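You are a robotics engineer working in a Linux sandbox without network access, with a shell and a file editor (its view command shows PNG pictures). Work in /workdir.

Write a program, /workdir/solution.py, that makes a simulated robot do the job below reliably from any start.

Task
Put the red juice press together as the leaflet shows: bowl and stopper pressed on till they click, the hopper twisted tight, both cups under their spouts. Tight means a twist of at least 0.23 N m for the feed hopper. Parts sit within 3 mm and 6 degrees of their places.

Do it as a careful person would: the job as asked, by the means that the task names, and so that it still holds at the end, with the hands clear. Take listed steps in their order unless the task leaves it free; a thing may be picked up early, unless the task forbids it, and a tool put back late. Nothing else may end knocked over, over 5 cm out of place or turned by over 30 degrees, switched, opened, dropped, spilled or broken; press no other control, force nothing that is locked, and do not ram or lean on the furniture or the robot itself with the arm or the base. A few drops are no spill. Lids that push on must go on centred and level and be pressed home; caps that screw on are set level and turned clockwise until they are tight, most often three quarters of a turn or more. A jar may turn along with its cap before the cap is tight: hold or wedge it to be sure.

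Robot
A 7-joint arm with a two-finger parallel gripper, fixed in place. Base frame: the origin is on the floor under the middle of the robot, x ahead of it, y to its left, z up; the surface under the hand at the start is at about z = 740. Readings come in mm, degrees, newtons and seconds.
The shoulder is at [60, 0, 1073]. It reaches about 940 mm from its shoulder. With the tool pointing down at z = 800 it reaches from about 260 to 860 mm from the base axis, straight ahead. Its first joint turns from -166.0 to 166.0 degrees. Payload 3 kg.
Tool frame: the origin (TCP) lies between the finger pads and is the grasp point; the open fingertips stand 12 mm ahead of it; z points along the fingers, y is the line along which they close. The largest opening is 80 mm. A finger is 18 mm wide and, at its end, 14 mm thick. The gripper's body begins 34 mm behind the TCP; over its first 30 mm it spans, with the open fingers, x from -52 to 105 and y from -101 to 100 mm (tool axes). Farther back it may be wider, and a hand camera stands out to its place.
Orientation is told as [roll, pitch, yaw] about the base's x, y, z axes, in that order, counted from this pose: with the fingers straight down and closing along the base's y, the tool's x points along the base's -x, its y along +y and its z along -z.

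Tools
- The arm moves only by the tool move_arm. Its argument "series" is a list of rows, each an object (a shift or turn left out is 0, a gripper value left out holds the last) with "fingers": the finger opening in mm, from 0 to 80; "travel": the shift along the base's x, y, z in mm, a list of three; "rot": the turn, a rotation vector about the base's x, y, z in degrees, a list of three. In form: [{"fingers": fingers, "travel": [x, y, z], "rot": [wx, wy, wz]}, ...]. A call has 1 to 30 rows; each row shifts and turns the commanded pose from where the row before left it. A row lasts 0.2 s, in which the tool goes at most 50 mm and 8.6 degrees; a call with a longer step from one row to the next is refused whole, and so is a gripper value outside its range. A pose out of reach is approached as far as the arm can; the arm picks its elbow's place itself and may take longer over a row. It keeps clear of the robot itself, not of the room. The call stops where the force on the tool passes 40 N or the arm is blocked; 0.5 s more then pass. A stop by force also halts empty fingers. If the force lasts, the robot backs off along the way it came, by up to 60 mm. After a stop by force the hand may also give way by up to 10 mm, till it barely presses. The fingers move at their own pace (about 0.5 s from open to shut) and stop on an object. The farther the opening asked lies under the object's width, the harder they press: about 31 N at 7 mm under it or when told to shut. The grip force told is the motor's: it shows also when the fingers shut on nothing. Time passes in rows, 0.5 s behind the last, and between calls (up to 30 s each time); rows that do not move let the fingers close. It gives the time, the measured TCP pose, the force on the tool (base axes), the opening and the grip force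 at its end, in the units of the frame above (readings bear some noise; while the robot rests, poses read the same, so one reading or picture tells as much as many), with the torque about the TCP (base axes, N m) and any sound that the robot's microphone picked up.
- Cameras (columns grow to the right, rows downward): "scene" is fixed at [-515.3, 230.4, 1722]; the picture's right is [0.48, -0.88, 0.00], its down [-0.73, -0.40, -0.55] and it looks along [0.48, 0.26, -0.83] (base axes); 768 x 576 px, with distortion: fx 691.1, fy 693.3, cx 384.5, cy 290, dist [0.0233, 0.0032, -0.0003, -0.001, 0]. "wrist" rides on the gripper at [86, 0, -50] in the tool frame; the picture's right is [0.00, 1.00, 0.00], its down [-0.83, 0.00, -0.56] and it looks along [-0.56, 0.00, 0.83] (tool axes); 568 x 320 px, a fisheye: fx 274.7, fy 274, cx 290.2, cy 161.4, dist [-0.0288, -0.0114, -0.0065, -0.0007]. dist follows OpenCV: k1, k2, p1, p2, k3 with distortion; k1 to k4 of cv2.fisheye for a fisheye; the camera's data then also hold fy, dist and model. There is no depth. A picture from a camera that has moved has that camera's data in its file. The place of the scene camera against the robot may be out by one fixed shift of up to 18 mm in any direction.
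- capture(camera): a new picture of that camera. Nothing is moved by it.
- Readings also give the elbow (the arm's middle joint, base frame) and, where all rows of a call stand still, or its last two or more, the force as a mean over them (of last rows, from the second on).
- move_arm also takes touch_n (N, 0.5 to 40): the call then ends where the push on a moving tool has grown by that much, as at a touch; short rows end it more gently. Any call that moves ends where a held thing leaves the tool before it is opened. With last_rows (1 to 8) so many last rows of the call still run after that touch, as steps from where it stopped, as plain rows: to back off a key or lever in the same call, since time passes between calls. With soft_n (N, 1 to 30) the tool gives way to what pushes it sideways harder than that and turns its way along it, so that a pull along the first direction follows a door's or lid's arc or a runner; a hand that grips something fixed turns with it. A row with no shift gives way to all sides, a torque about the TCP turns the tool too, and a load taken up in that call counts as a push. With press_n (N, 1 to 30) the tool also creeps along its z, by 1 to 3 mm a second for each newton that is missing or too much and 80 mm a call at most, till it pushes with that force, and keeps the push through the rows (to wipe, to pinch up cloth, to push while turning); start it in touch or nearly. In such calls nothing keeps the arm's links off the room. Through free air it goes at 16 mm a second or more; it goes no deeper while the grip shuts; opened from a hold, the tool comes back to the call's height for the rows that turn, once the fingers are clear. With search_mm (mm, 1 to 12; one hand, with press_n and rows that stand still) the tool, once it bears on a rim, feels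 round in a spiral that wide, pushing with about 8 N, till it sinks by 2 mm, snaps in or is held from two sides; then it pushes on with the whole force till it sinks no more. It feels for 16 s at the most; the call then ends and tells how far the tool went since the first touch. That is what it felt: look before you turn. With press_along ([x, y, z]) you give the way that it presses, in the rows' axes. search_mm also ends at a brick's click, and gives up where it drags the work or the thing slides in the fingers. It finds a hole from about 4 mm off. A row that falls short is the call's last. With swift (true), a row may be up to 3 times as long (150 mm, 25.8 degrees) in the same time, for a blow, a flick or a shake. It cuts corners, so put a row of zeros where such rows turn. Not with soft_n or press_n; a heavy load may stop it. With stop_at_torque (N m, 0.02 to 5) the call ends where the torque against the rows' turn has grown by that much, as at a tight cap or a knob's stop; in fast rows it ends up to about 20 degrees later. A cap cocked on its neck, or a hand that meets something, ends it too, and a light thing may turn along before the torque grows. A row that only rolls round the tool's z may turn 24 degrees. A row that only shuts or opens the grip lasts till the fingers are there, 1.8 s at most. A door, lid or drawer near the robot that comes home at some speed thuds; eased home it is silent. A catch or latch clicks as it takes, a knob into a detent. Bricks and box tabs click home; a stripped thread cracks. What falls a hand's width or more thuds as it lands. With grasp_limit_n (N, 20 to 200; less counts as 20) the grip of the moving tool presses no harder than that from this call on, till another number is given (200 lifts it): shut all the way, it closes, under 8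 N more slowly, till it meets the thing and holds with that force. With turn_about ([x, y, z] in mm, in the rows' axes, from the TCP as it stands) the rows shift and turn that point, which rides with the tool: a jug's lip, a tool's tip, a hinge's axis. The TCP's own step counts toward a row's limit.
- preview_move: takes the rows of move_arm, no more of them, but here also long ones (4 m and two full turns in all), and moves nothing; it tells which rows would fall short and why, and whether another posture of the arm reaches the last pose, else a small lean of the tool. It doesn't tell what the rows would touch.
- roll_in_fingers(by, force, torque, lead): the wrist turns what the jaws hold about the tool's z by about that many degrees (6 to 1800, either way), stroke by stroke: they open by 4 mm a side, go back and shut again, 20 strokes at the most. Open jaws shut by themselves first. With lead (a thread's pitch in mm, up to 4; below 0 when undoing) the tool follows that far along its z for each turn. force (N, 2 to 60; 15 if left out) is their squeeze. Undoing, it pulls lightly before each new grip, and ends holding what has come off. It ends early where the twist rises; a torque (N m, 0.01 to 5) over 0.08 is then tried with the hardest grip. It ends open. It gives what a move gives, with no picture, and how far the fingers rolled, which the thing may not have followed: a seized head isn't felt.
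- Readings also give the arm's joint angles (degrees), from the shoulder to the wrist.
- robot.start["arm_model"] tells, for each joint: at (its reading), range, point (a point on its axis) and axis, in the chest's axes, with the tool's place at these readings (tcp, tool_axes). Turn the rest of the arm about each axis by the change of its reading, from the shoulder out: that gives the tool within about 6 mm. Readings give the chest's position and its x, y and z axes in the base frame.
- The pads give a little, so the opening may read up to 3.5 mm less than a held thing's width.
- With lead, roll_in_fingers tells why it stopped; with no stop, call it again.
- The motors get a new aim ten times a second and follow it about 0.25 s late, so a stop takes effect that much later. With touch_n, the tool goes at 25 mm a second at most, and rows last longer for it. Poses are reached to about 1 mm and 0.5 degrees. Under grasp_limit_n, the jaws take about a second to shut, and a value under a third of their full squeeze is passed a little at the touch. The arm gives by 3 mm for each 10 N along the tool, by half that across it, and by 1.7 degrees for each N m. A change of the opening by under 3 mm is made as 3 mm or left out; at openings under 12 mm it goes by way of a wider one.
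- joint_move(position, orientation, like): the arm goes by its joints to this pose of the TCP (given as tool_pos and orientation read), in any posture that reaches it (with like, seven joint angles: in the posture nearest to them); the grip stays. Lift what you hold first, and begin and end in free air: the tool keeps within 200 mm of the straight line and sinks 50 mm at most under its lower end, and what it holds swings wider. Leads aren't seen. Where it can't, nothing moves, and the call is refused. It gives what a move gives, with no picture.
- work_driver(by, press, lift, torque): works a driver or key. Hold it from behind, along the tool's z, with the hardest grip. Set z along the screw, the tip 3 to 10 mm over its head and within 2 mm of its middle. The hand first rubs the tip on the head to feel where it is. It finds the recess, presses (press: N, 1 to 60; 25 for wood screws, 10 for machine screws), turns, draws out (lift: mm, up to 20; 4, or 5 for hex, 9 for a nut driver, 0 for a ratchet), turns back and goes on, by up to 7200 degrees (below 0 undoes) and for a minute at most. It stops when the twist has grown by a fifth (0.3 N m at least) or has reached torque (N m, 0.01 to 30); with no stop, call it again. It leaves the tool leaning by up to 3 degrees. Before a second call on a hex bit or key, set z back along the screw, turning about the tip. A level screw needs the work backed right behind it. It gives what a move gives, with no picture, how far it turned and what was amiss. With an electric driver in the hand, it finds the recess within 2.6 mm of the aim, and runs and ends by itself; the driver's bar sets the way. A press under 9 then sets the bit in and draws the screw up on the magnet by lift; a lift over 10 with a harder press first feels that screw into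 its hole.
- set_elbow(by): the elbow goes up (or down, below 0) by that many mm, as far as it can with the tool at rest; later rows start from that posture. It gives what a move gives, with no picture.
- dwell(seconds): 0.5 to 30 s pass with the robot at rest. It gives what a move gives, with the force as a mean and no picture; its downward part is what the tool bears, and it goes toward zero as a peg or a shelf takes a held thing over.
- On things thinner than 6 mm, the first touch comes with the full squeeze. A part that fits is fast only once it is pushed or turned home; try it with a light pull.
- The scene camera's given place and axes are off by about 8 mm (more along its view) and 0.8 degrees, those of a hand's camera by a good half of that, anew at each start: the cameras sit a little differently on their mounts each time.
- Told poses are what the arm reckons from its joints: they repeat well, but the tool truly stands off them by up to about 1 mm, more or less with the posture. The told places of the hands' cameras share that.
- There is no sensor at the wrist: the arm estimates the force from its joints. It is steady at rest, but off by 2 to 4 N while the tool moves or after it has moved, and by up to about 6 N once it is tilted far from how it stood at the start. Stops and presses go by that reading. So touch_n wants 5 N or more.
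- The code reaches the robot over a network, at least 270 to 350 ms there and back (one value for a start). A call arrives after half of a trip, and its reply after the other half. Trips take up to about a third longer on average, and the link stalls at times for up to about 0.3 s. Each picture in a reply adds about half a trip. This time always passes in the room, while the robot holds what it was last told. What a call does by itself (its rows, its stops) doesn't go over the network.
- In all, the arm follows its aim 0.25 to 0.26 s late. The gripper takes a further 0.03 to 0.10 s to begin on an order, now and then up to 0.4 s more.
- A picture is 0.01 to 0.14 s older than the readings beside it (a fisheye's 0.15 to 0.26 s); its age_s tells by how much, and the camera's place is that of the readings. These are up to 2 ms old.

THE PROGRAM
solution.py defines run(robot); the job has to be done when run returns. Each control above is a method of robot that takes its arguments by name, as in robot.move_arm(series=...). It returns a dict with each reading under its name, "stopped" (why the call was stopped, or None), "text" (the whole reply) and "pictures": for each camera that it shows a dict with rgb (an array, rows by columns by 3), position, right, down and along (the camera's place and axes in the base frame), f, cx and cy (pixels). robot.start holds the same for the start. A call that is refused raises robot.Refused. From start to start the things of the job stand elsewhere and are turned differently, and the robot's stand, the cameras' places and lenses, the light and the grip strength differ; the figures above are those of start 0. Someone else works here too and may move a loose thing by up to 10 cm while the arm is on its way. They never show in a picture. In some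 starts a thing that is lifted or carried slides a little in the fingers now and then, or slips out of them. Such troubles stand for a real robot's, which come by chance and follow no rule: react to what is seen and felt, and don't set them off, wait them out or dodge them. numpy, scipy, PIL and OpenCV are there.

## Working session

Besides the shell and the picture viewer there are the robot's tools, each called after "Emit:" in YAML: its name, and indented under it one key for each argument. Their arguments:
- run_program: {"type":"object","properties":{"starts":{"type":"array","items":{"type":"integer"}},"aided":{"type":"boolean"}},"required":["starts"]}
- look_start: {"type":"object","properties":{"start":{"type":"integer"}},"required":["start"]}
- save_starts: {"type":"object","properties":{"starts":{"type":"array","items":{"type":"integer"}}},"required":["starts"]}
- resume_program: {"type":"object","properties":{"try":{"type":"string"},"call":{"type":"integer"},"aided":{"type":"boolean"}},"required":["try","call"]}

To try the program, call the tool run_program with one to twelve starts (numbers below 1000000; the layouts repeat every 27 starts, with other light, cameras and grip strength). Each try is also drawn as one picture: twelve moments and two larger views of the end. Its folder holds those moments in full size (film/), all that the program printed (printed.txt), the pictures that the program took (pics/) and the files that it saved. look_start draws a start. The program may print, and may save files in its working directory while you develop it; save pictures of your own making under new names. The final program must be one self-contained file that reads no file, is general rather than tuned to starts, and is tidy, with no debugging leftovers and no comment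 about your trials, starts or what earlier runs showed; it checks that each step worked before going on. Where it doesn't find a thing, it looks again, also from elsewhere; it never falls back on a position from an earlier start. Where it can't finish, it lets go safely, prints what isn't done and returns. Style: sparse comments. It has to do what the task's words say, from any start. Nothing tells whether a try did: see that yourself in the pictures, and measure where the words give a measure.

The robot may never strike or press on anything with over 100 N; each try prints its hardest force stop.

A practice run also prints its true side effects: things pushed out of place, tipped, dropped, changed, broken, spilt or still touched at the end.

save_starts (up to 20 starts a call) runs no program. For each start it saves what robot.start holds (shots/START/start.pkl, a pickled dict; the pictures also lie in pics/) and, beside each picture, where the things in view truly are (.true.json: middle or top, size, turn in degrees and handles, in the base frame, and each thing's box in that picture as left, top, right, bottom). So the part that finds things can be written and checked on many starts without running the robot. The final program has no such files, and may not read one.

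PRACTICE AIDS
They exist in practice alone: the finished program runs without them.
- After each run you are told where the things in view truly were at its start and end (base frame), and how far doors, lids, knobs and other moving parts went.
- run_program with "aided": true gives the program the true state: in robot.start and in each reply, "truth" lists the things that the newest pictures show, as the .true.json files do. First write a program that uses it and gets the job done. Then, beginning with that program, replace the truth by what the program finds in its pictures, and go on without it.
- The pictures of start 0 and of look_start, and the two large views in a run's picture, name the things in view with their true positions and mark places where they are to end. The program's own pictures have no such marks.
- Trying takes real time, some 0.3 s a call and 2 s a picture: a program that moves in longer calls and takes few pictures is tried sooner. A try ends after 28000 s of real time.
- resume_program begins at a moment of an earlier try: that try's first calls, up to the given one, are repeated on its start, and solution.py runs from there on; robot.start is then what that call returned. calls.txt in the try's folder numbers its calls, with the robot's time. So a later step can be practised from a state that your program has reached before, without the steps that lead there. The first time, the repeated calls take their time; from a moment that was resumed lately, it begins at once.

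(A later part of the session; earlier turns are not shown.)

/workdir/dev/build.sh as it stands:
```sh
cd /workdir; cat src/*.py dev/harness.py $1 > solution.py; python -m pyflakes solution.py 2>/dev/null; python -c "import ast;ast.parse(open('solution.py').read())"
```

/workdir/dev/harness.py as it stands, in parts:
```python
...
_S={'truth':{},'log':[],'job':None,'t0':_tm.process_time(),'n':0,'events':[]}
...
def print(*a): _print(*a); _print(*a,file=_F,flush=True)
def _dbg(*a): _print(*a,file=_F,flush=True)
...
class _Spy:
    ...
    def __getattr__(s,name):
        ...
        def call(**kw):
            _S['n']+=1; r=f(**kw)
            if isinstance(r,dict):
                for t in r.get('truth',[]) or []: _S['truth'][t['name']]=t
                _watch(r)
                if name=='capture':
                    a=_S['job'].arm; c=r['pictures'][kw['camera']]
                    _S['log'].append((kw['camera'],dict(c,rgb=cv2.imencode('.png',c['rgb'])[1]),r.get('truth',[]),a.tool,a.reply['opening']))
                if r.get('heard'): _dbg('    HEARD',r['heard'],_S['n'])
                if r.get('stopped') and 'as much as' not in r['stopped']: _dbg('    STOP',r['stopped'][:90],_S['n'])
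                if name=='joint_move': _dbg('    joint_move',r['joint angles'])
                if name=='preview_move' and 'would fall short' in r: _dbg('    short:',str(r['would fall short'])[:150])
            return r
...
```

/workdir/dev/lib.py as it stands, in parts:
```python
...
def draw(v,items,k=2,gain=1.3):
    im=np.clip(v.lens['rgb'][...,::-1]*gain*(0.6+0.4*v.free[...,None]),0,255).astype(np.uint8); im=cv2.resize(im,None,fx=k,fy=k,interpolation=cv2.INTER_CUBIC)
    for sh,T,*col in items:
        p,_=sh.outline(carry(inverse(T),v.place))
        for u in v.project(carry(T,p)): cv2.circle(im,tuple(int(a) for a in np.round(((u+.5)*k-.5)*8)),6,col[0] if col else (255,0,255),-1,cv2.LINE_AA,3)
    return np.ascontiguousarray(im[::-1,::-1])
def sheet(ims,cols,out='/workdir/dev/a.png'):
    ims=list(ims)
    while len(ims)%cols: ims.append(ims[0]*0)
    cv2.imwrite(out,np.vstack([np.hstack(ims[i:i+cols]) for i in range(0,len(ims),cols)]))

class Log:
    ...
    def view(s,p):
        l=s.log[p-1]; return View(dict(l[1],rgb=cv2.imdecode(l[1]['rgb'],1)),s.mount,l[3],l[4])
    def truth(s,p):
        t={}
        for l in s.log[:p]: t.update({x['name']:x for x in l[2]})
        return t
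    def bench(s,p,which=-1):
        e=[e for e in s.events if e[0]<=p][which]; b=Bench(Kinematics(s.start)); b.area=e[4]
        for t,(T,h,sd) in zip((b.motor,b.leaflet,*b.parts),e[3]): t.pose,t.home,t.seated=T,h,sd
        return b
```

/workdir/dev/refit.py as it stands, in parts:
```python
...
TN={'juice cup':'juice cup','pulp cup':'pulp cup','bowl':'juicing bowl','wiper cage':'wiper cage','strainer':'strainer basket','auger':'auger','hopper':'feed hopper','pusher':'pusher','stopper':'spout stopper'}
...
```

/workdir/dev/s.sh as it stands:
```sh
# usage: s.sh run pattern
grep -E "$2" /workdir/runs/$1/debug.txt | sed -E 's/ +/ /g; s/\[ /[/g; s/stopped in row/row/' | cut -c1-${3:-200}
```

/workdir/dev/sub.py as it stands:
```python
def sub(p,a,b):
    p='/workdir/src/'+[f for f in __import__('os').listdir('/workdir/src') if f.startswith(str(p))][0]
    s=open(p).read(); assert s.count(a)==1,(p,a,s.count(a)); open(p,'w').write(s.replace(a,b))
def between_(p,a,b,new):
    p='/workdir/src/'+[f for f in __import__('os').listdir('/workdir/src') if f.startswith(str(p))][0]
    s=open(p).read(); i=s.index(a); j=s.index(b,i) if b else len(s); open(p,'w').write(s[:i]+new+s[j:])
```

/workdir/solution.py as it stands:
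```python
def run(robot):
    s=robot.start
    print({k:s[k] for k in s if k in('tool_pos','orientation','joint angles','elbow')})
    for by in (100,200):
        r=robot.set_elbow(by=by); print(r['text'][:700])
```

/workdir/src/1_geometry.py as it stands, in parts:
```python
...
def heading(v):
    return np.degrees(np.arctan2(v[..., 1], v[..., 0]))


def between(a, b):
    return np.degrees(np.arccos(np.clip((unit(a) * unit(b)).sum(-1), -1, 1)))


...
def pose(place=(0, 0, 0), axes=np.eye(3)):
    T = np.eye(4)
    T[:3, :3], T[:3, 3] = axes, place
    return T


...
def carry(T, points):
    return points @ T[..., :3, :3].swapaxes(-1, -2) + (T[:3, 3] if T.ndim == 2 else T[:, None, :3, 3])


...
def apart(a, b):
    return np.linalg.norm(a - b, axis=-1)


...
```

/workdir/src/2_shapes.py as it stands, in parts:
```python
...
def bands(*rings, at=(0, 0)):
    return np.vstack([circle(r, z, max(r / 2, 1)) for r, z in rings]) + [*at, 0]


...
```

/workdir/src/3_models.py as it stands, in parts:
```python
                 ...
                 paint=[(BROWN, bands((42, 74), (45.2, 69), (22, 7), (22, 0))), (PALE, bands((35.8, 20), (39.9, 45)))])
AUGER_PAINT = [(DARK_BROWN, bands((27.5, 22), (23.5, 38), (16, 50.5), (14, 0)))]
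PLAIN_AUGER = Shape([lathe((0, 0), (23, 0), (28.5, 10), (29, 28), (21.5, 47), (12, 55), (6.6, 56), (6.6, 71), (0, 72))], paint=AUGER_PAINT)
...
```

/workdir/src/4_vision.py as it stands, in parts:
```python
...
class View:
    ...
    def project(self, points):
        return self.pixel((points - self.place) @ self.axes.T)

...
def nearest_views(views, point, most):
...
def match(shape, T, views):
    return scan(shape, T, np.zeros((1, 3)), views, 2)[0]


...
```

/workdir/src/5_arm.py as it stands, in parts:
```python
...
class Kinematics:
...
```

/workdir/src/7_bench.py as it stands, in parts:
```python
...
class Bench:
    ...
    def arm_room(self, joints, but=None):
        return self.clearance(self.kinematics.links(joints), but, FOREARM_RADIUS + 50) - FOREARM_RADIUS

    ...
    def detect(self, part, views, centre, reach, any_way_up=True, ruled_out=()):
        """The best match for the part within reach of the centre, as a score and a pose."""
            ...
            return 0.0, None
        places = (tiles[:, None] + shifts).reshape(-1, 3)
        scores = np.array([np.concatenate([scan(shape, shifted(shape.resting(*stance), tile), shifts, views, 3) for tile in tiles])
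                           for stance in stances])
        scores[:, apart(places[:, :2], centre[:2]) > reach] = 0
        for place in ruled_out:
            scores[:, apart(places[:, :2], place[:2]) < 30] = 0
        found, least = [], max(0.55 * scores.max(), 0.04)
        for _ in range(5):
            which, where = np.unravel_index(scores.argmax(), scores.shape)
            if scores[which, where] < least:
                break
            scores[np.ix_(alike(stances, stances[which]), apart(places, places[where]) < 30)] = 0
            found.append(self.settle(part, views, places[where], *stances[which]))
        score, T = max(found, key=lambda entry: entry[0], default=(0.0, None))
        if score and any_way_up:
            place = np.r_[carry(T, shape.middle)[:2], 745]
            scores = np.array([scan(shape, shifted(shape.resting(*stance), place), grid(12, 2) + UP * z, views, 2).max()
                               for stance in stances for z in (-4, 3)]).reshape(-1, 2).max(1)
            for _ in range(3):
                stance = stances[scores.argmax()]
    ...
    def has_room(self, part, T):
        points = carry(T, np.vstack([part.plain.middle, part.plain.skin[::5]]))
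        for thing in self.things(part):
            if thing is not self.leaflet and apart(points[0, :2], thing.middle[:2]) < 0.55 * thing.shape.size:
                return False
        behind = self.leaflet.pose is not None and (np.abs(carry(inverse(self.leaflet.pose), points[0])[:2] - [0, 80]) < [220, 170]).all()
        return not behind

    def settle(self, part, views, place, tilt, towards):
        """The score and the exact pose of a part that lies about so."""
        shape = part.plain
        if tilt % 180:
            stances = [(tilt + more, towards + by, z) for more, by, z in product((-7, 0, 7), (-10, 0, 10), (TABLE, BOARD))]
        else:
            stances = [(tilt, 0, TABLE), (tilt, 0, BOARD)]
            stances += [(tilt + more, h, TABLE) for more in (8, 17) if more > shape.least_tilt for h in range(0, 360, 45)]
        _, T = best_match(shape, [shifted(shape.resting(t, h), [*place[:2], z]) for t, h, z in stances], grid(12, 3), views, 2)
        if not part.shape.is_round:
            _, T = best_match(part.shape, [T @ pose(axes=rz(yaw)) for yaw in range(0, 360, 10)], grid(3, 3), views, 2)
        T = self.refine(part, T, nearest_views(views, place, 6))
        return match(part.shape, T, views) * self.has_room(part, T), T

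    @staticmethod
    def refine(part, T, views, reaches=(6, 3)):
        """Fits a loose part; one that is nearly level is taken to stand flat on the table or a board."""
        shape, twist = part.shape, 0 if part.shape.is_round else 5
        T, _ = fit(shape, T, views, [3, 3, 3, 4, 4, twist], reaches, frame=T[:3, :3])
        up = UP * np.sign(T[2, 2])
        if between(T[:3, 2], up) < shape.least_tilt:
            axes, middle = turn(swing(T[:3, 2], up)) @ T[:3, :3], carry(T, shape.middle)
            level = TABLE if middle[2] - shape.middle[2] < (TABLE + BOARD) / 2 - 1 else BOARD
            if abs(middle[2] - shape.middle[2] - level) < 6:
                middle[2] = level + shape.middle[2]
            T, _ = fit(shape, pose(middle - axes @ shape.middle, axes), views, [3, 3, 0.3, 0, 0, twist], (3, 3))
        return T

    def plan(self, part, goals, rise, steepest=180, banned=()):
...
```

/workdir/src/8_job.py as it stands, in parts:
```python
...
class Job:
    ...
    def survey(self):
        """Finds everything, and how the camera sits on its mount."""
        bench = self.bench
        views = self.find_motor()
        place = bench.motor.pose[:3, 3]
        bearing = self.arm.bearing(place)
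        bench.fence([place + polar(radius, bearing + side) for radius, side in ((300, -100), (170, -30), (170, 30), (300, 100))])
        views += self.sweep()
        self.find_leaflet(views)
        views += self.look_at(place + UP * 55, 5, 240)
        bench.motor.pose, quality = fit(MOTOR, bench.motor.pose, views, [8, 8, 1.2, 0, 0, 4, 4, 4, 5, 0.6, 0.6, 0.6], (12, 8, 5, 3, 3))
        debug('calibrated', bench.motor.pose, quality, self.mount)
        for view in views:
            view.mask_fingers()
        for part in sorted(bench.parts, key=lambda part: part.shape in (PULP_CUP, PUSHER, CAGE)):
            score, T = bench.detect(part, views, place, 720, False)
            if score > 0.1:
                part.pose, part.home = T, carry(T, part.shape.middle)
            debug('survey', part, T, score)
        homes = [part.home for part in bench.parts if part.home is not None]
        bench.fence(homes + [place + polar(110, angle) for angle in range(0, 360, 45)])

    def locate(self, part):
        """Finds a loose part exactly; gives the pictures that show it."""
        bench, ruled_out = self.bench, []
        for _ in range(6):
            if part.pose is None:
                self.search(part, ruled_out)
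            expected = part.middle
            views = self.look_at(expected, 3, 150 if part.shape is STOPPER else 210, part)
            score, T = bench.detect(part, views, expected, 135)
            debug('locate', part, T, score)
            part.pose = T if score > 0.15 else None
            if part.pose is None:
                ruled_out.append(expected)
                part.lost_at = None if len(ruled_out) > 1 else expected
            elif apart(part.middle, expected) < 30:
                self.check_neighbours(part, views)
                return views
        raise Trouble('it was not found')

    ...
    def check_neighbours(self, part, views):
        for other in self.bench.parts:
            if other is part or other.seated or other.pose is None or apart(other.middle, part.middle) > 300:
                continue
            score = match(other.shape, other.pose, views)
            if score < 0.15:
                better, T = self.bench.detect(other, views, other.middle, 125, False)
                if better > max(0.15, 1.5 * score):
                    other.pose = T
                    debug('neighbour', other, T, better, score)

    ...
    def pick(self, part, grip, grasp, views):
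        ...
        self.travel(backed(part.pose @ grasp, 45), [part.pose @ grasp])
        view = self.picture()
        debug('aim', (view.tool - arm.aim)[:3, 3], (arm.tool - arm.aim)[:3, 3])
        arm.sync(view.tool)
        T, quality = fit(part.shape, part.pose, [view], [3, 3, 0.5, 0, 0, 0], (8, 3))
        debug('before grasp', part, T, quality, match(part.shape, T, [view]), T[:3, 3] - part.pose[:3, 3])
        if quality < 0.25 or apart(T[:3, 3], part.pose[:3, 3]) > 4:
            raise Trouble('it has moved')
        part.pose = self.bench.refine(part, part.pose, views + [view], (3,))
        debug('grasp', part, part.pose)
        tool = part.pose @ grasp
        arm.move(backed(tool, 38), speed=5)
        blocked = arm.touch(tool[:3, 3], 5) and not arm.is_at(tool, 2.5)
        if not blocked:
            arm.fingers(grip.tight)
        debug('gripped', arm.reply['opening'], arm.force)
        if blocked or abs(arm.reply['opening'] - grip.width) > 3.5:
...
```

```bash
cd /workdir; cat > dev/t17.py <<'E'
exec(open('/workdir/dev/refit.py').read())
ims=[]
for run,p,name in (('024_start28',70,'auger'),('024_start28',74,'auger'),('024_start26',186,'stopper'),('024_start28',263,'stopper')):
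    L=Log(run); b=L.bench(p); part=[q for q in b.parts if q.name==name][0]
    t=L.truth(p)[TN[name]]; c=np.array(t['centre'])
    vs=[L.view(q) for q in range(p-2,p+1)]
    o=b.settle
    def st(*a):
        r=o(*a); print('   ',a[3:],f'{r[0]:.2f}',(carry(r[1],part.shape.middle)-c).round(1),round(between(r[1][:3,2],UP)),round(heading(r[1][:3,2])),round(fit(part.shape,r[1],vs,[0]*6,(3,))[1],2)); return r
    b.settle=st; print(run,p,t['tilt'],t['yaw'])
    sc,T=b.detect(part,vs,c+[5,5,0],135)
    if name=='auger': st(part,vs,c,0,0)
    for v in vs:
        k=5 if name=='stopper' else 3
        im=draw(v,[(part.shape,T,(0,255,0))],k,1.5); cc=(np.array([568,320])-v.project(c))*k
        x0,y0=int(np.clip(cc[0],190,568*k-190)),int(np.clip(cc[1],170,320*k-170)); ims.append(im[y0-170:y0+170,x0-190:x0+190])
sheet([ims[i*3+j] for j in range(3) for i in range(4)],4)
E
python dev/t17.py
```

```text
024_start28 70 0 160.0
    (90, 100) 0.18 [ -5.6  11.4 -14.6] 85 110 0.28
    (90, 160) 0.18 [-13.2   3.7 -13.8] 96 162 0.26
    (116, 180) 0.19 [ -9.7   0.3 -16.8] 123 -176 0.29
    (116, 100) 0.20 [ -4.2  11.1 -20.8] 124 100 0.29
    (90, 240) 0.17 [ -4.8 -12.5 -13.1] 79 -111 0.25
    (90, 120) 0.19 [ -6.2   9.6 -15.7] 91 120 0.28
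    (116, 100) 0.17 [ -0.7  16.5 -20.4] 108 89 0.27
    (90, 60) 0.16 [  7.2  14.1 -13.1] 97 59 0.25
    (0, 0) 0.31 [-0.7  0.7 -0.4] 0 -96 0.6
024_start28 74 0 160.0
    (90, 240) 0.18 [ -4.1 -10.3 -10.3] 87 -113 0.29
    (90, 100) 0.17 [ -2.7  14.4 -14.4] 89 90 0.3
    (116, 160) 0.20 [-14.    7.4 -15.8] 106 150 0.32
    (90, 180) 0.20 [-15.1   2.4 -10. ] 86 174 0.33
    (70, 300) 0.22 [  5.   -9.2 -10.8] 77 -60 0.32
    (90, 260) 0.20 [ -0.9  -8.9 -15.5] 100 -88 0.28
    (90, 20) 0.23 [  8.9   3.3 -13. ] 98 19 0.32
    (116, 280) 0.19 [  0.2  -8.4 -19.7] 120 -80 0.29
    (0, 0) 0.24 [-0.4  2.7  1.8] 12 71 0.47
024_start26 186 90 -99.0
    (0, 0) 0.38 [ 3.9 -0.4 -5.8] 0 -66 0.36
    (180, 0) 0.24 [4.  0.7 2.2] 180 -92 0.29
    (90, 260) 0.27 [ 4.3  3.3 -0.1] 85 -90 0.33
    (90, 200) 0.29 [ 2.6 -1.   0.4] 83 -162 0.3
    (90, 0) 0.34 [ 1.4  0.3 -1. ] 92 -7 0.59
    (0, 0) 0.38 [ 3.8 -0.5 -5.8] 0 -73 0.36
    (90, 0) 0.36 [ 1.4  0.3 -1. ] 92 -7 0.58
    (180, 0) 0.26 [4.  0.6 2.1] 180 70 0.29
024_start28 263 90 -54.0
    (0, 0) 0.35 [1.4 1.6 1.8] 0 163 0.31
    (180, 0) 0.16 [2.1 1.9 9.7] 180 18 0.22
    (90, 40) 0.32 [-0.9  0.5  1.5] 93 38 0.65
    (90, 260) 0.22 [-0.6  7.8 -3.9] 78 -115 0.34
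    (90, 180) 0.22 [0.2 0.9 1.3] 96 -178 0.32
    (0, 0) 0.35 [1.4 1.6 1.8] 0 158 0.31
    (180, 0) 0.16 [2.1 1.9 9.7] 180 5 0.22
    (90, 40) 0.32 [-0.9  0.5  1.5] 93 39 0.63
```

View /workdir/dev/a.png

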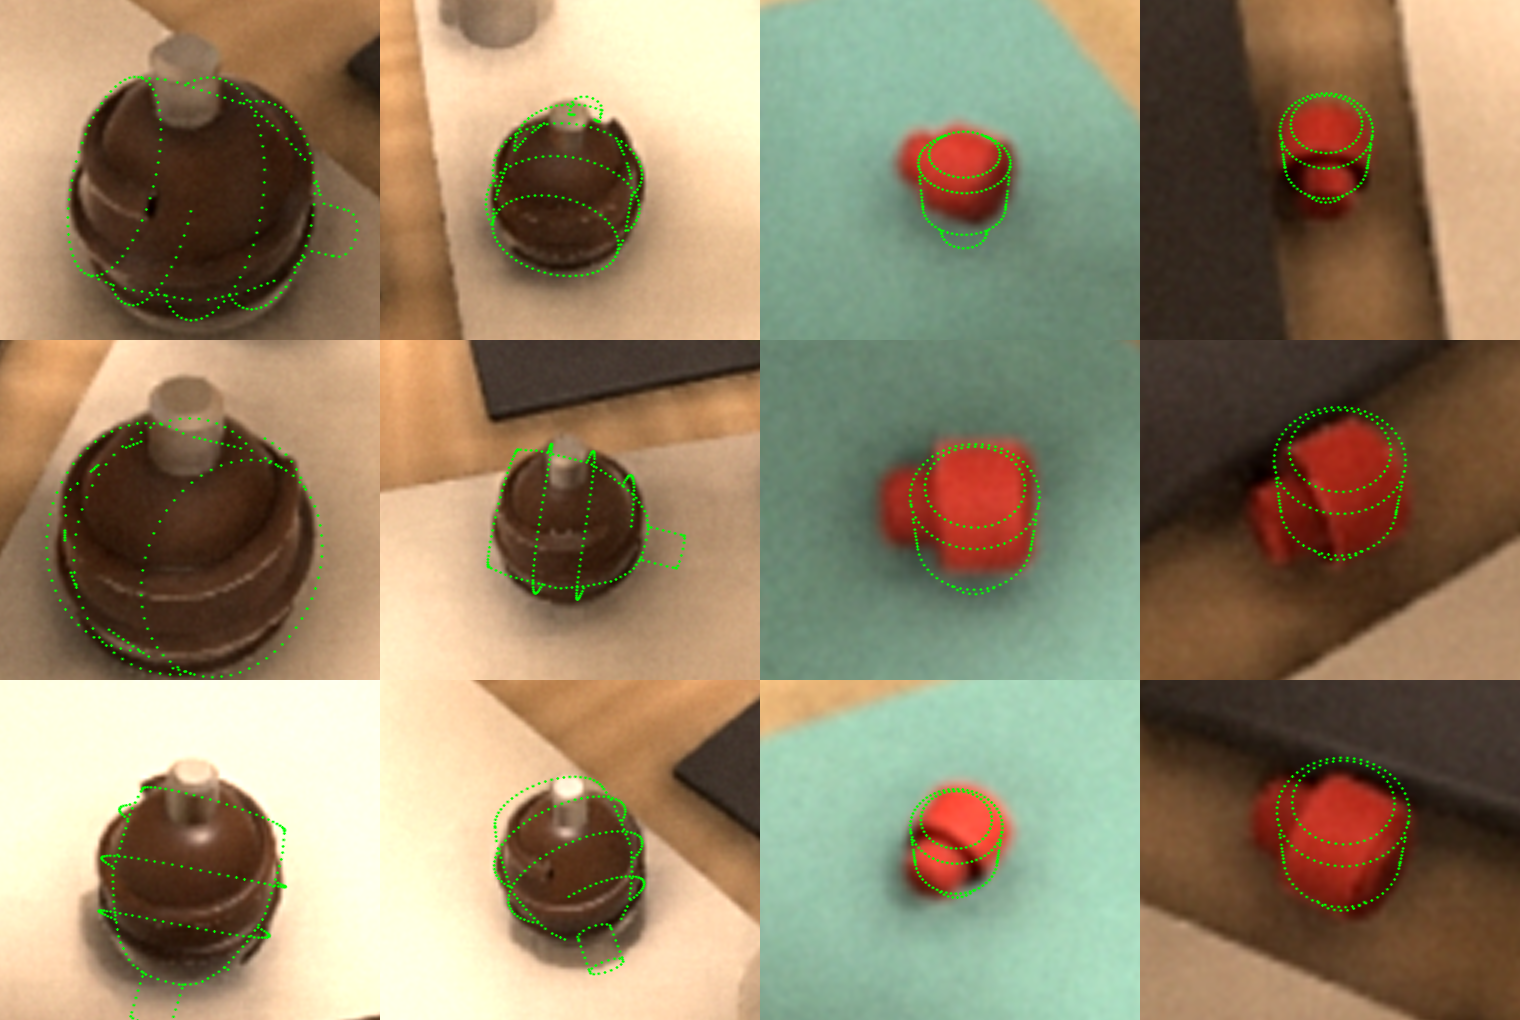

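```bash
cd /workdir; python - <<'E'
exec(open('dev/sub.py').read())
sub(7,"""        for _ in range(5):
            which, where = np.unravel_index(scores.argmax(), scores.shape)
            if scores[which, where] < least:
                break
""","""        for attempt in range(5):
            which, where = np.unravel_index((scores if attempt else scores[0]).argmax(), scores.shape)
            if scores[which, where] < (least if attempt else 0.04):
                continue
""")
sub(7,"""        T = self.refine(part, T, nearest_views(views, place, 6))
        return match(part.shape, T, views) * self.has_room(part, T), T
""","""        T, quality = self.refine(part, T, nearest_views(views, place, 6))
        return 2 * quality * match(part.shape, T, views) * self.has_room(part, T), T
""")
sub(7,"        T, _ = fit(shape, T, views, [3, 3, 3, 4, 4, twist]","        T, quality = fit(shape, T, views, [3, 3, 3, 4, 4, twist]")
sub(7,"""            T, _ = fit(shape, pose(middle - axes @ shape.middle, axes), views, [3, 3, 0.3, 0, 0, twist], (3, 3))
        return T
""","""            return fit(shape, pose(middle - axes @ shape.middle, axes), views, [3, 3, 0.3, 0, 0, twist], (3, 3))
        return T, quality
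""")
sub(8,"part.pose = self.bench.refine(part, part.pose, views + [view], (3,))","part.pose, _ = self.bench.refine(part, part.pose, views + [view], (3,))")
sub(3,"(16, 50.5), (14, 0)))]","(16, 50.5), (14, 0))), (SHADED, bands((6.6, 64), (2, 71.5)))]")
E
export OMP_NUM_THREADS=1 OPENBLAS_NUM_THREADS=1
python dev/t16.py 024_start26 024_start33 019_start28 > /tmp/a.txt 2>&1 & python dev/t16.py 024_start28 024_start36 >/tmp/b.txt 2>&1; wait; cat /tmp/a.txt /tmp/b.txt; cat dev/survey2.py
```

```text
024_start26 search stopper 173 0.00 -> 0.29 false 0.00 err 6.1 dtilt -90 90 [201. 792. 757.]
024_start26 search stopper 183 0.38 -> 0.29 false 0.00 err 6.1 dtilt -90 90 [201. 792. 757.]
juice cup 3 true [0.37 0.4  0.41] false [0.03 0.03 0.04]
pulp cup 3 true [0.31 0.45 0.49] false [0.03 0.03 0.14]
bowl 4 true [0.24 0.25 0.26 0.26] false [0.01 0.02 0.02 0.02]
wiper cage 3 true [0.29 0.37 0.41] false [0.   0.01 0.02]
strainer 5 true [0.36 0.36 0.39 0.44 0.47] false [0.03 0.03 0.04 0.05]
auger 3 true [0.37 0.38 0.4 ] false [0.01 0.02 0.02]
hopper 3 true [0.27 0.46 0.53] false [0.02 0.02 0.04]
pusher 3 true [0.21 0.38 0.46] false [0.02 0.03 0.04]
stopper 18 true [0.24 0.29 0.29 0.4  0.48 0.64] false [0. 0. 0. 0.]
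024_start28 locate bowl 36 0.20 -> 0.16 false 0.03 err 1.9 dtilt 0 0 [213. 648. 789.]
024_start28 search auger 86 0.24 -> 0.16 false 0.00 err 1.4 dtilt 0 0 [534. 269. 784.]
024_start28 search pusher 122 0.20 -> 0.16 false 0.04 err 1.2 dtilt 0 0 [614. 352. 788.]
024_start36 locate bowl 36 0.21 -> 0.17 false 0.02 err 0.8 dtilt 0 0 [174. 844. 789.]
024_start36 search stopper 114 0.26 -> 0.42 false 0.00 err 6.3 dtilt -90 90 [502. 385. 757.]
juice cup 2 true [0.36 0.43] false [0.03 0.04]
pulp cup 2 true [0.32 0.42] false [0.04 0.06]
bowl 3 true [0.16 0.17 0.26] false [0.01 0.02 0.03]
wiper cage 2 true [0.3  0.43] false [0.   0.01]
strainer 2 true [0.4  0.46] false [0.02 0.03]
auger 5 true [0.16 0.31 0.35 0.37 0.4 ] false [0.   0.02 0.02 0.03]
hopper 2 true [0.3  0.38] false [0.01 0.01]
pusher 5 true [0.16 0.21 0.23 0.35 0.38] false [0.03 0.03 0.04 0.04]
stopper 17 true [0.24 0.3  0.33 0.4  0.41 0.42] false [0. 0. 0. 0.]
import json,pickle,numpy as np
short={'juicer motor':'mot','juice cup':'jc','pulp cup':'pc','wiper cage':'cg','strainer basket':'st','auger':'au','pusher':'pu','juicing bowl':'bw','feed hopper':'hp','spout stopper':'sp','white draining board':'WB'}
for s in range(27):
    d=pickle.load(open(f'shots/{s}/start.pkl','rb'))
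    t=json.load(open(f'shots/{s}/pics/000_scene.true.json'))['things']
    cam=(d['pictures'] if 'pictures' in d else d)['scene']['position']
    o=[]
    for x in t:
        if x['name'] not in short: continue
        c=x['centre']; n=short[x['name']]
        o.append(f"{n} {np.degrees(np.arctan2(c[1],c[0]-60)):.0f}/{np.hypot(c[0]-60,c[1]):.0f}"+(f" y{x['yaw']:.0f}" if n in('mot','WB','bw') else '')+(f" t{x['tilt']}" if x['tilt']>1 else ''))
    print(s,'cam',np.round(cam).astype(int).tolist(),'|'.join(o))
```

```bash
cd /workdir; cat > dev/t19.py <<'E'
exec(open('/workdir/dev/refit.py').read())
for run in sys.argv[1:]:
    L=Log(run); e=[e for e in L.events if e[1][0]=='calibrated'][0]; p=e[0]
    b=Bench(Kinematics(L.start)); b.motor.pose=e[3][0][0]; b.leaflet.pose=e[3][1][0]
    vs=[L.view(q) for q in range(1,p+1) if L.log[q-1][0]=='wrist']; tr=L.truth(p); out=[]
    for part in sorted(b.parts, key=lambda part: part.shape in (PULP_CUP, PUSHER, CAGE)):
        sc,T=b.detect(part,vs,b.motor.pose[:3,3],720,False); t=tr.get(TN[part.name])
        err=-1 if T is None or t is None else apart(carry(T,np.array([0,-11,41.]) if part.name=='bowl' else part.shape.middle),np.array(t['centre']))
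        if sc>.07: part.pose=T
        out.append(f'{part.name[:5]} {sc:.2f}/{err:.0f}')
    print(run,*out)
E
export OMP_NUM_THREADS=1 OPENBLAS_NUM_THREADS=1
python dev/t19.py 024_start26 024_start33 > /tmp/a.txt 2>&1 & python dev/t19.py 024_start28 024_start36 >/tmp/b.txt 2>&1; wait; cat /tmp/a.txt /tmp/b.txt; sh dev/s.sh 024_start26 "gripped|did not take|grasp bowl|plan" 170 | sed -n 5,12p
```

```text
024_start26 juice 0.38/0 bowl 0.30/1 strai 0.48/1 auger 0.24/2 hoppe 0.43/1 stopp 0.29/1 pulp  0.44/1 wiper 0.29/1 pushe 0.33/1
024_start33 juice 0.42/1 bowl 0.29/1 strai 0.55/1 auger 0.26/1 hoppe 0.63/3 stopp 0.67/1 pulp  0.44/1 wiper 0.33/1 pushe 0.39/1
024_start28 juice 0.35/2 bowl 0.29/2 strai 0.51/2 auger 0.26/2 hoppe 0.52/3 stopp 0.68/1 pulp  0.37/1 wiper 0.38/2 pushe 0.35/2
024_start36 juice 0.33/2 bowl 0.14/3 strai 0.54/1 auger 0.32/1 hoppe 0.56/2 stopp 0.77/1 pulp  0.34/1 wiper 0.38/1 pushe 0.30/1
 [130 p36 217s c32] plan True 71 0.00 5.00 <[293.9 718.2 824.9] [49.2 3.8 -3.3]> <[365.8 482.7 914.5] [52.3 4. -3.1]>
 [134 p37 225s c32] before grasp bowl <[294. 718.4 748.1] [0. -0. 34.2] err[0.2 0.3 0.1] tilt 0/0 yaw 0.2> 0.42 0.22 [-0.25 -0.13 0.23]
 [134 p37 225s c32] grasp bowl <[294.1 718.5 748. ] [0. -0. 34.3] err[0.3 0.4 0. ] tilt 0/0 yaw 0.3>
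 [138 p37 237s c32] gripped 71.20 [1.9 -2.7 -2.6]
bowl: the grasp did not take
 [149 p40 248s c35] plan True 71 0.00 10.00 <[294.1 717.2 824.9] [79.2 9.8 -1.9]> <[366. 482.1 914.5] [82.3 9.9 -1.3]>
 [153 p41 255s c36] before grasp bowl <[294.3 718.2 748.1] [0. -0. 34.2] err[0.5 0.1 0.1] tilt 0/0 yaw 0.2> 0.40 0.19 [0.04 -0.02 0.04]
 [153 p41 255s c36] grasp bowl <[294.3 718.2 748. ] [0. -0. 34.2] err[0.5 0.1 0. ] tilt 0/0 yaw 0.2>
```

```bash
cd /workdir; python - <<'E'
exec(open('dev/sub.py').read())
sub(8,"            if score > 0.1:\n                part.pose, part.home","            if score > 0.08:\n                part.pose, part.home")
sub(8,"part.pose = T if score > 0.15 else None","part.pose = T if score > 0.1 else None")
sub(8,"            if score > 0.1:\n                return\n","            if score > 0.07:\n                return\n")
sub(8,"if better > max(0.15, 1.5 * score):","if better > max(0.12, 1.5 * score):")
s=open('dev/harness.py').read()
s=s.replace("                if r.get('heard'):","""                if 'joint angles' in r and _S['job'] is not None:
                    j=np.array(r['joint angles']); K=_S['job'].arm.kinematics; room=_S['job'].bench.arm_room(j[None],_S['job'].held)[0]
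                    if room<12 or abs(j[2])>35 or j[5]<3: _dbg('    POSTURE',j,'room',round(float(room)),_S['n'])
                if r.get('heard'):""")
open('dev/harness.py','w').write(s)
E
sh dev/build.sh
```

```text
(no output)
```

Emit:
run_program:
  starts: [1,3,4,5]
  aided: true

```text
start 1: the program ran to its end; ended at 1164 s after 672 calls; force stops 0; side effects: none; picture: runs/026_start1/film.png
truly, at the start (base frame, mm): juicer motor middle [453.0, 462.0, 804.0], turned 135.0 degrees; juice cup middle [84.0, 489.0, 784.0], turned 140.0 degrees; pulp cup middle [442.0, 181.0, 784.0], turned -48.0 degrees; wiper cage middle [47.0, 610.0, 782.0], turned 60.0 degrees; strainer basket middle [566.0, 90.0, 785.0], turned -142.0 degrees; auger middle [533.0, 269.0, 784.0], turned 160.0 degrees; pusher middle [614.0, 352.0, 788.0], turned 162.0 degrees; juicing bowl middle [204.0, 729.0, 789.0], turned 61.0 degrees; feed hopper middle [759.0, 192.0, 784.0], turned 99.0 degrees; spout stopper middle [363.0, 592.0, 751.0], turned -51.0 degrees
truly, at the end (base frame, mm): juicer motor middle [453.0, 462.0, 804.0], turned 135.0 degrees; juice cup middle [541.0, 454.0, 788.0], turned 5.0 degrees; pulp cup middle [444.0, 549.0, 788.0], turned -3.0 degrees; pusher middle [435.0, 443.0, 968.0], turned 177.0 degrees; juicing bowl middle [443.0, 451.0, 879.0], turned 135.0 degrees; feed hopper middle [434.0, 443.0, 949.0], turned -125.0 degrees; white draining board middle [585.0, 193.0, 744.0], turned -48.0 degrees; juicer leaflet middle [487.0, 772.0, 873.0], turned -47.0 degrees; wash basket middle [878.0, 624.0, 790.0], turned -45.0 degrees; yellow football shirt middle [900.0, 620.0, 780.0], its own corners (two of the hem, then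 the upper outer ends) [[961.0, 595.0, 745.0], [892.0, 598.0, 745.0], [832.0, 704.0, 745.0], [911.0, 665.0, 745.0]], the middle of its top edge [902.0, 644.0, 823.0], 16% lying open; teal draining board middle [149.0, 633.0, 744.0], turned -42.0 degrees
pusher: it slipped out of the fingers
stopper: it does not go in
Not done: stopper

start 3: the program ran to its end; ended at 756 s after 453 calls; force stops 0; side effects: none; picture: runs/026_start3/film.png
truly, at the start (base frame, mm): juicer motor middle [406.0, 580.0, 804.0], turned -42.0 degrees; juice cup middle [67.0, 579.0, 784.0], turned -118.0 degrees; pulp cup middle [429.0, 174.0, 782.0], turned -137.0 degrees; wiper cage middle [-6.0, 772.0, 782.0], turned -62.0 degrees; strainer basket middle [631.0, 172.0, 785.0], turned 58.0 degrees; auger middle [524.0, 334.0, 784.0], turned 106.0 degrees; pusher middle [561.0, 420.0, 788.0], turned -42.0 degrees; juicing bowl middle [232.0, 794.0, 789.0], turned 63.0 degrees; feed hopper middle [673.0, 372.0, 785.0], turned -43.0 degrees; spout stopper middle [104.0, 745.0, 759.0], turned 168.0 degrees
truly, at the end (base frame, mm): juicer motor middle [406.0, 580.0, 804.0], turned -42.0 degrees; juice cup middle [318.0, 584.0, 788.0], turned 66.0 degrees; pulp cup middle [421.0, 495.0, 788.0], turned 137.0 degrees; pusher middle [424.0, 600.0, 968.0], turned -84.0 degrees; juicing bowl middle [416.0, 591.0, 879.0], turned -41.0 degrees; feed hopper middle [424.0, 600.0, 949.0], turned 110.0 degrees; spout stopper middle [345.0, 588.0, 868.0], turned 6.0 degrees; white draining board middle [561.0, 299.0, 744.0], turned -42.0 degrees; juicer leaflet middle [441.0, 903.0, 873.0], turned -49.0 degrees
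bowl: it has moved
The juice press is assembled.

start 4: the program ran to its end; ended at 713 s after 422 calls; force stops 0; side effects: none; picture: runs/026_start4/film.png
truly, at the start (base frame, mm): juicer motor middle [534.0, -401.0, 804.0], turned -135.0 degrees; juice cup middle [571.0, -117.0, 784.0], turned 64.0 degrees; pulp cup middle [170.0, -447.0, 784.0], turned -1.0 degrees; wiper cage middle [728.0, 3.0, 782.0], turned -120.0 degrees; strainer basket middle [203.0, -554.0, 785.0], turned -138.0 degrees; auger middle [315.0, -519.0, 784.0], turned -29.0 degrees; pusher middle [444.0, -566.0, 788.0], turned 139.0 degrees; juicing bowl middle [796.0, -211.0, 789.0], turned 73.0 degrees; feed hopper middle [353.0, -743.0, 784.0], turned 128.0 degrees; spout stopper middle [687.0, -148.0, 759.0], turned 128.0 degrees; white draining board middle [292.0, -556.0, 744.0], turned -138.0 degrees
truly, at the end (base frame, mm): juicer motor middle [534.0, -401.0, 804.0], turned -135.0 degrees; juice cup middle [543.0, -314.0, 788.0], turned 94.0 degrees; pulp cup middle [446.0, -410.0, 788.0], turned -136.0 degrees; pusher middle [552.0, -421.0, 968.0], turned 64.0 degrees; juicing bowl middle [545.0, -412.0, 879.0], turned -135.0 degrees; feed hopper middle [553.0, -420.0, 949.0], turned 128.0 degrees; spout stopper middle [546.0, -341.0, 868.0], turned -98.0 degrees; white draining board middle [292.0, -556.0, 744.0], turned -138.0 degrees
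The juice press is assembled.

start 5: the program crashed; ended at 493 s after 313 calls; force stops 0; side effects: jc bowl is still touched; picture: runs/026_start5/film.png
truly, at the start (base frame, mm): juicer motor middle [599.0, 181.0, 804.0], turned -87.0 degrees; juice cup middle [455.0, 479.0, 784.0], turned 156.0 degrees; pulp cup middle [377.0, -17.0, 781.0], turned -140.0 degrees; wiper cage middle [513.0, 588.0, 782.0], turned -90.0 degrees; strainer basket middle [528.0, -198.0, 785.0], turned -82.0 degrees; auger middle [558.0, -51.0, 784.0], turned 104.0 degrees; pusher middle [657.0, -35.0, 788.0], turned -82.0 degrees; juicing bowl middle [654.0, 420.0, 789.0], turned 108.0 degrees; feed hopper middle [658.0, -214.0, 785.0], turned 0.0 degrees; spout stopper middle [523.0, 466.0, 759.0], turned -170.0 degrees; white draining board middle [578.0, -126.0, 744.0], turned -82.0 degrees
truly, at the end (base frame, mm): juicer motor middle [600.0, 182.0, 804.0], turned -87.0 degrees; juice cup middle [541.0, 246.0, 788.0], turned 175.0 degrees; pulp cup middle [549.0, 110.0, 788.0], turned 132.0 degrees; wiper cage middle [513.0, 588.0, 782.0], turned -90.0 degrees; strainer basket middle [528.0, -198.0, 785.0], turned -82.0 degrees; auger middle [558.0, -51.0, 784.0], turned 104.0 degrees; pusher middle [657.0, -35.0, 788.0], turned -82.0 degrees; juicing bowl middle [616.0, 180.0, 922.0], turned -87.0 degrees; feed hopper middle [658.0, -214.0, 785.0], turned 0.0 degrees; spout stopper middle [523.0, 466.0, 759.0], turned -170.0 degrees; juicer leaflet middle [891.0, 387.0, 873.0], turned -96.0 degrees; white draining board middle [578.0, -126.0, 744.0], turned -82.0 degrees; teal draining board middle [568.0, 491.0, 744.0], turned -99.0 degrees
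bowl: it has moved
bowl: the grasp did not take
bowl: it does not go in
Traceback (most recent call last):
  File "solution.py", line 1555, in run
    try: _run(_Spy(robot))
         ~~~~^^^^^^^^^^^^^
  File "solution.py", line 1491, in run
    job.assemble()
    ~~~~~~~~~~~~^^
  File "solution.py", line 1474, in assemble
    self.recover()
    ~~~~~~~~~~~~^^
  File "solution.py", line 1463, in recover
    costs = self.bench.judge_places(part, self.grip, np.array(goals) @ inverse(self.in_hand), 60)
                                                     ~~~~~~~~~~~~~~~~^~~~~~~~~~~~~~~~~~~~~~~
ValueError: matmul: Input operand 1 has a mismatch in its core dimension 0, with gufunc signature (n?,k),(k,m?)->(n?,m?) (size 4 is different from 0)
```

```bash
cd /workdir; awk '/verify pusher/{f=1} f' runs/026_start1/debug.txt | sed -E 's/ +/ /g; s/\[ /[/g; s/stopped in row/row/' | cut -c1-170 | grep -v "lowered" | head -30;  awk '/verify pusher/{f=1} f' runs/026_start1/debug.txt | grep lowered | awk '{printf "%s ",$6}'; echo; for s in 3 4; do awk '/verify pusher/{f=1} f' runs/026_start$s/debug.txt | sed -E 's/ +/ /g; s/\[ /[/g; s/stopped in row/row/' | cut -c1-150 | sed -n '6,30p'; done
```

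```text
 [413 p97 703s c62] verify pusher <[434.5 443.1 927.9] [0.1 -0.2 15.5] err[-0.6 -0.1 -0.1] tilt 0/0> 0.40 [0.55 0.44 0.64] 0.22 0.10
 [424 p100 722s c64] locate stopper <[362.9 591.8 739.7] [-0. 0. -0.] err[-0.1 -0.2 -0.3] tilt 0/0> 0.74
 [424 p100 722s c67] plan True 19 0.00 15.00 <[362.4 592. 760.6] [-15. -3.9 -14.5]> <[514.1 450.4 877.2] [-164.6 -4. 14.5]>
 POSTURE [99.6 37.1 -36.8 103.2 9.2 44.3 77.7] room 50 427
 [429 p101 735s c67] aim [0.16 -0.03 0.05] [-0.02 -0.09 0.1 ]
 [429 p101 735s c68] before grasp stopper <[363.7 591.7 739.7] [-0. -0. -0.] err[0.7 -0.3 -0.3] tilt 0/0> 0.63 0.37 [0.79 -0.09 -0.01]
 [429 p101 735s c68] grasp stopper <[363. 591.9 739.9] [0. 0. -0.] err[-0. -0.1 -0.1] tilt 0/0>
 [433 p101 742s c68] gripped 17.10 [-1.8 1.3 -0.6]
 [434 p102 742s c68] as seen stopper <[364.1 591.9 740.4] [0.1 0.1 -0.3] err[1.1 -0.1 -0.6] tilt 0/0> 0.55 [-0.83 0.15 -0.25]
 POSTURE [100. 30.8 -39.1 101.1 5.3 51.6 77.7] room 50 437
 SLIDE stopper 439 [0.3 -0.6 2.5] tilt 1 z 899.0
 [440 p103 760s c68] inspect stopper <[517.1 451. 889.2] [12.4 0.3 -149.2] err[2.4 0.5 1. ] tilt 9/1> 0.26 0.44 [2.89 0.79 -1.03]
 [440 p103 760s c68] motor <[434.4 442.8 739.5] [-0. -0. 135.6] err[0.3 0.1 -0.5] tilt 0/0 yaw 0.6> 0.43 [0.4 0.14 0.24]
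 [473 p104 813s c69] inspect stopper <[514.4 449.8 890.3] [2.1 -0.3 -149.5] err[3.1 0.8 1.3] tilt 2/13> 0.37 0.55 [0.6 0.1 1.1]
 [473 p104 813s c69] motor <[434.2 442.7 739.6] [-0. -0. 135.4] err[0.2 -0.1 -0.4] tilt 0/0 yaw 0.4> 0.38 [0.25 0.06 0.32]
 [486 p107 839s c70] check motor <[434.2 442.7 739.4] [-0. -0. 135.5] err[0.1 -0. -0.6] tilt 0/0 yaw 0.5> 0.46
 [490 p108 855s c70] inspect stopper <[513.9 451.1 889.5] [0.4 -0.2 -149.5] err[2.8 1.1 1.5] tilt 0/14> 0.53 0.54 [0.09 0.05 -0.12]
 [523 p109 908s c71] inspect stopper <[514.5 449.7 889.4] [-0.5 0. -149.6] err[2.6 0.7 1.4] tilt 0/16> 0.50 0.50 [-0.13 -0.05 -0.08]
 [523 p109 908s c71] motor <[434.1 443.1 739.5] [-0. -0. 135.6] err[-0.1 0.4 -0.5] tilt 0/0 yaw 0.6> 0.36 [-0.14 0.36 0.04]
 [536 p112 932s c72] check motor <[434.3 442.6 739.6] [-0. -0. 135.5] err[0.2 -0.2 -0.4] tilt 0/0 yaw 0.5> 0.45
 [540 p113 948s c72] inspect stopper <[514. 451.2 889.4] [0.1 -0.2 -149.5] err[3. 1.2 1.4] tilt 0/16> 0.53 0.53 [0.1 0.04 0.2 ]
stopper: it does not go in
 SLIDE stopper 571 [-0.5 -0.5 2.6] tilt 16 z 874.0
 [573 p114 1004s c72] inspect stopper <[574.6 266.2 775.3] [-1.6 1.4 120.1] err[0.5 -3.5 0.3] tilt 2/16> 0.15 0.34 [0.16 -0.45 -2.65]
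 POSTURE [67.8 21.3 -38.4 126.3 21.5 38.5 17.2] room 50 586
 [587 p117 1025s c74] locate stopper <[571.6 274.3 747.6] [-0. -0. 0.] err[-0.4 0.3 -0.4] tilt 0/0> 0.58
 [587 p117 1025s c77] plan True 19 0.00 15.00 <[572.1 274.1 768.6] [165. 3.9 14.5]> <[514.4 450.4 877.6] [-164.5 -4. 14.5]>
 POSTURE [67.7 21.3 -38.3 126.3 21.5 38.5 16.9] room 50 588
 [592 p118 1039s c77] aim [0.62 0.25 0. ] [0.45 -0. 0.04]
 [592 p118 1039s c77] before grasp stopper <[571.5 274.4 747.5] [-0. -0. 0.] err[-0.5 0.4 -0.5] tilt 0/0> 0.67 0.37 [-0.12 0.19 -0.09]
8.11 7.91 7.61 8.31 7.81 8.21 8.21 8.11 6.81 8.21 7.21 8.51 8.41 8.61 8.36 8.06 8.06 8.76 7.86 8.66 8.46 8.86 6.36 9.06 7.96 9.36 8.86 9.36 8.53 8.33 8.03 8.63 7.93 8.93 8.73 8.33 7.33 9.03 7.63 9.43 9.03 9.33 1.48 0.67 
 [410 p99 688s c64] aim [-1.14 0.01 -1.29] [0.02 0.01 -0.68]
 [410 p99 688s c64] before grasp stopper <[102.1 745.2 748.3] [0. 0. 0.] err[-1.9 0.2 0.3] tilt 0/0> 0.72 0.44 [-1.5 0.63 0.14]
 [410 p99 688s c64] grasp stopper <[103.5 744.6 748.5] [0. -0. 0.] err[-0.5 -0.4 0.5] tilt 0/0>
 [414 p99 695s c64] gripped 16.80 [1.1 0.4 0.7]
 [415 p100 695s c64] as seen stopper <[102.6 744.5 748.8] [-0.1 0.1 0.2] err[-1.4 -0.5 0.8] tilt 0/0> 0.64 [-0.86 0.09 -0.26]
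 POSTURE [123.5 37.5 -65.6 105.3 25.9 52.2 46.9] room 50 419
 POSTURE [118.1 43.7 -57.1 107.9 32.1 43.1 44.7] room 50 420
 [421 p101 709s c65] inspect stopper <[345.6 587.9 889.9] [0.9 -0.3 -161.5] err[0.5 -1.1 -0.1] tilt 1/1> 0.63 0.63 [0.2 0.03 -0.03]
 [421 p101 709s c65] motor <[423.8 599.2 740.5] [0. 0. -41.8] err[-0.2 -1. 0.5] tilt 0/0 yaw 0.2> 0.52 [0.3 -0.38 -0.1 ]
 POSTURE [116.8 44.3 -55.7 107.6 33.2 42.7 44.6] room 50 422
 POSTURE [115.6 45.5 -53.8 107.6 34.1 41. 44.4] room 50 423
 [423 p101 713s c65] lowered 5.55 [-0.1 -0.5 1.4] True
 POSTURE [115.4 45.4 -53.7 107.6 33.9 41. 44.4] room 50 424
 [424 p101 714s c65] lowered 5.25 [0.1 -1. 1. ] True
 POSTURE [115.5 45. -54. 107.6 33.6 41.3 44.5] room 50 425
 POSTURE [115.2 45.3 -53.5 107.6 33.7 40.8 44.5] room 50 426
 [426 p101 718s c65] lowered 4.85 [0.3 -1.4 0.4] True
 POSTURE [115.8 44.8 -53.9 107.8 33.2 41.2 44.9] room 50 427
 POSTURE [115.4 45. -53.5 107.8 33.4 40.9 44.8] room 50 428
 [428 p101 721s c65] lowered 6.15 [1.4 -1.7 0.4] True
 POSTURE [115.4 44.7 -53.8 107.6 32.9 41.3 45. ] room 50 429
 POSTURE [115. 45. -53.2 107.6 33.2 40.8 44.9] room 50 430
 [430 p101 724s c65] lowered 5.65 [0.2 0.1 0.1] True
 POSTURE [115.6 44.3 -53.7 108.1 32.7 40.9 45.1] room 50 431
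 POSTURE [115.1 44.7 -53.1 108.1 32.9 40.5 45. ] room 50 432
 [391 p92 663s c55] grasp stopper <[686.9 -147.1 749. ] [-0. -0. -0.] err[-0.1 0.9 1. ] tilt 0/0>
 [395 p92 670s c55] gripped 17.10 [0.9 0.4 0.3]
 [396 p93 670s c55] as seen stopper <[685.5 -146.3 749. ] [-0. -0. 0.1] err[-1.5 1.7 1. ] tilt 0/0> 0.61 [-0.41 0.04 0.22]
 [402 p94 685s c55] inspect stopper <[544.6 -339.4 890.7] [-0.2 0.2 134.7] err[-0.4 -0.3 0.7] tilt 0/0> 0.61 0.43 [-0.01 3.11 1.31]
 [402 p94 685s c55] motor <[552. -420. 741.1] [-0. 0. -135.3] err[-1. 0.2 1.1] tilt 0/0 yaw -0.3> 0.50 [0.04 -0.28 0.07]
 [404 p94 689s c55] lowered 5.79 [0.1 -1.2 2.2] True
 [405 p94 691s c55] lowered 0.59 [0.5 -3.8 2.4] True
 HEARD snap 409
 [409 p94 696s c56] pressed -1.30 [-1.8 -6. 22.9] True
 [410 p94 697s c56] inserted stopper <[545.6 -341.9 857.4] [-0.7 0.1 134.6] err[-0.5 -0.9 0.4] tilt 1/0> -0.71
 [422 p97 712s c56] check motor <[551.9 -419.6 741.1] [-0. 0. -135.3] err[-1.1 0.6 1.1] tilt 0/0 yaw -0.3> 0.45
 [422 p97 712s c57] verify stopper <[544.5 -340.1 857.1] [0.7 -0.2 134.8] err[-1.4 0.9 0.1] tilt 1/0> 0.43 [-0.86 -0.24 -0.93] 0.59 0.24
The juice press is assembled.
```

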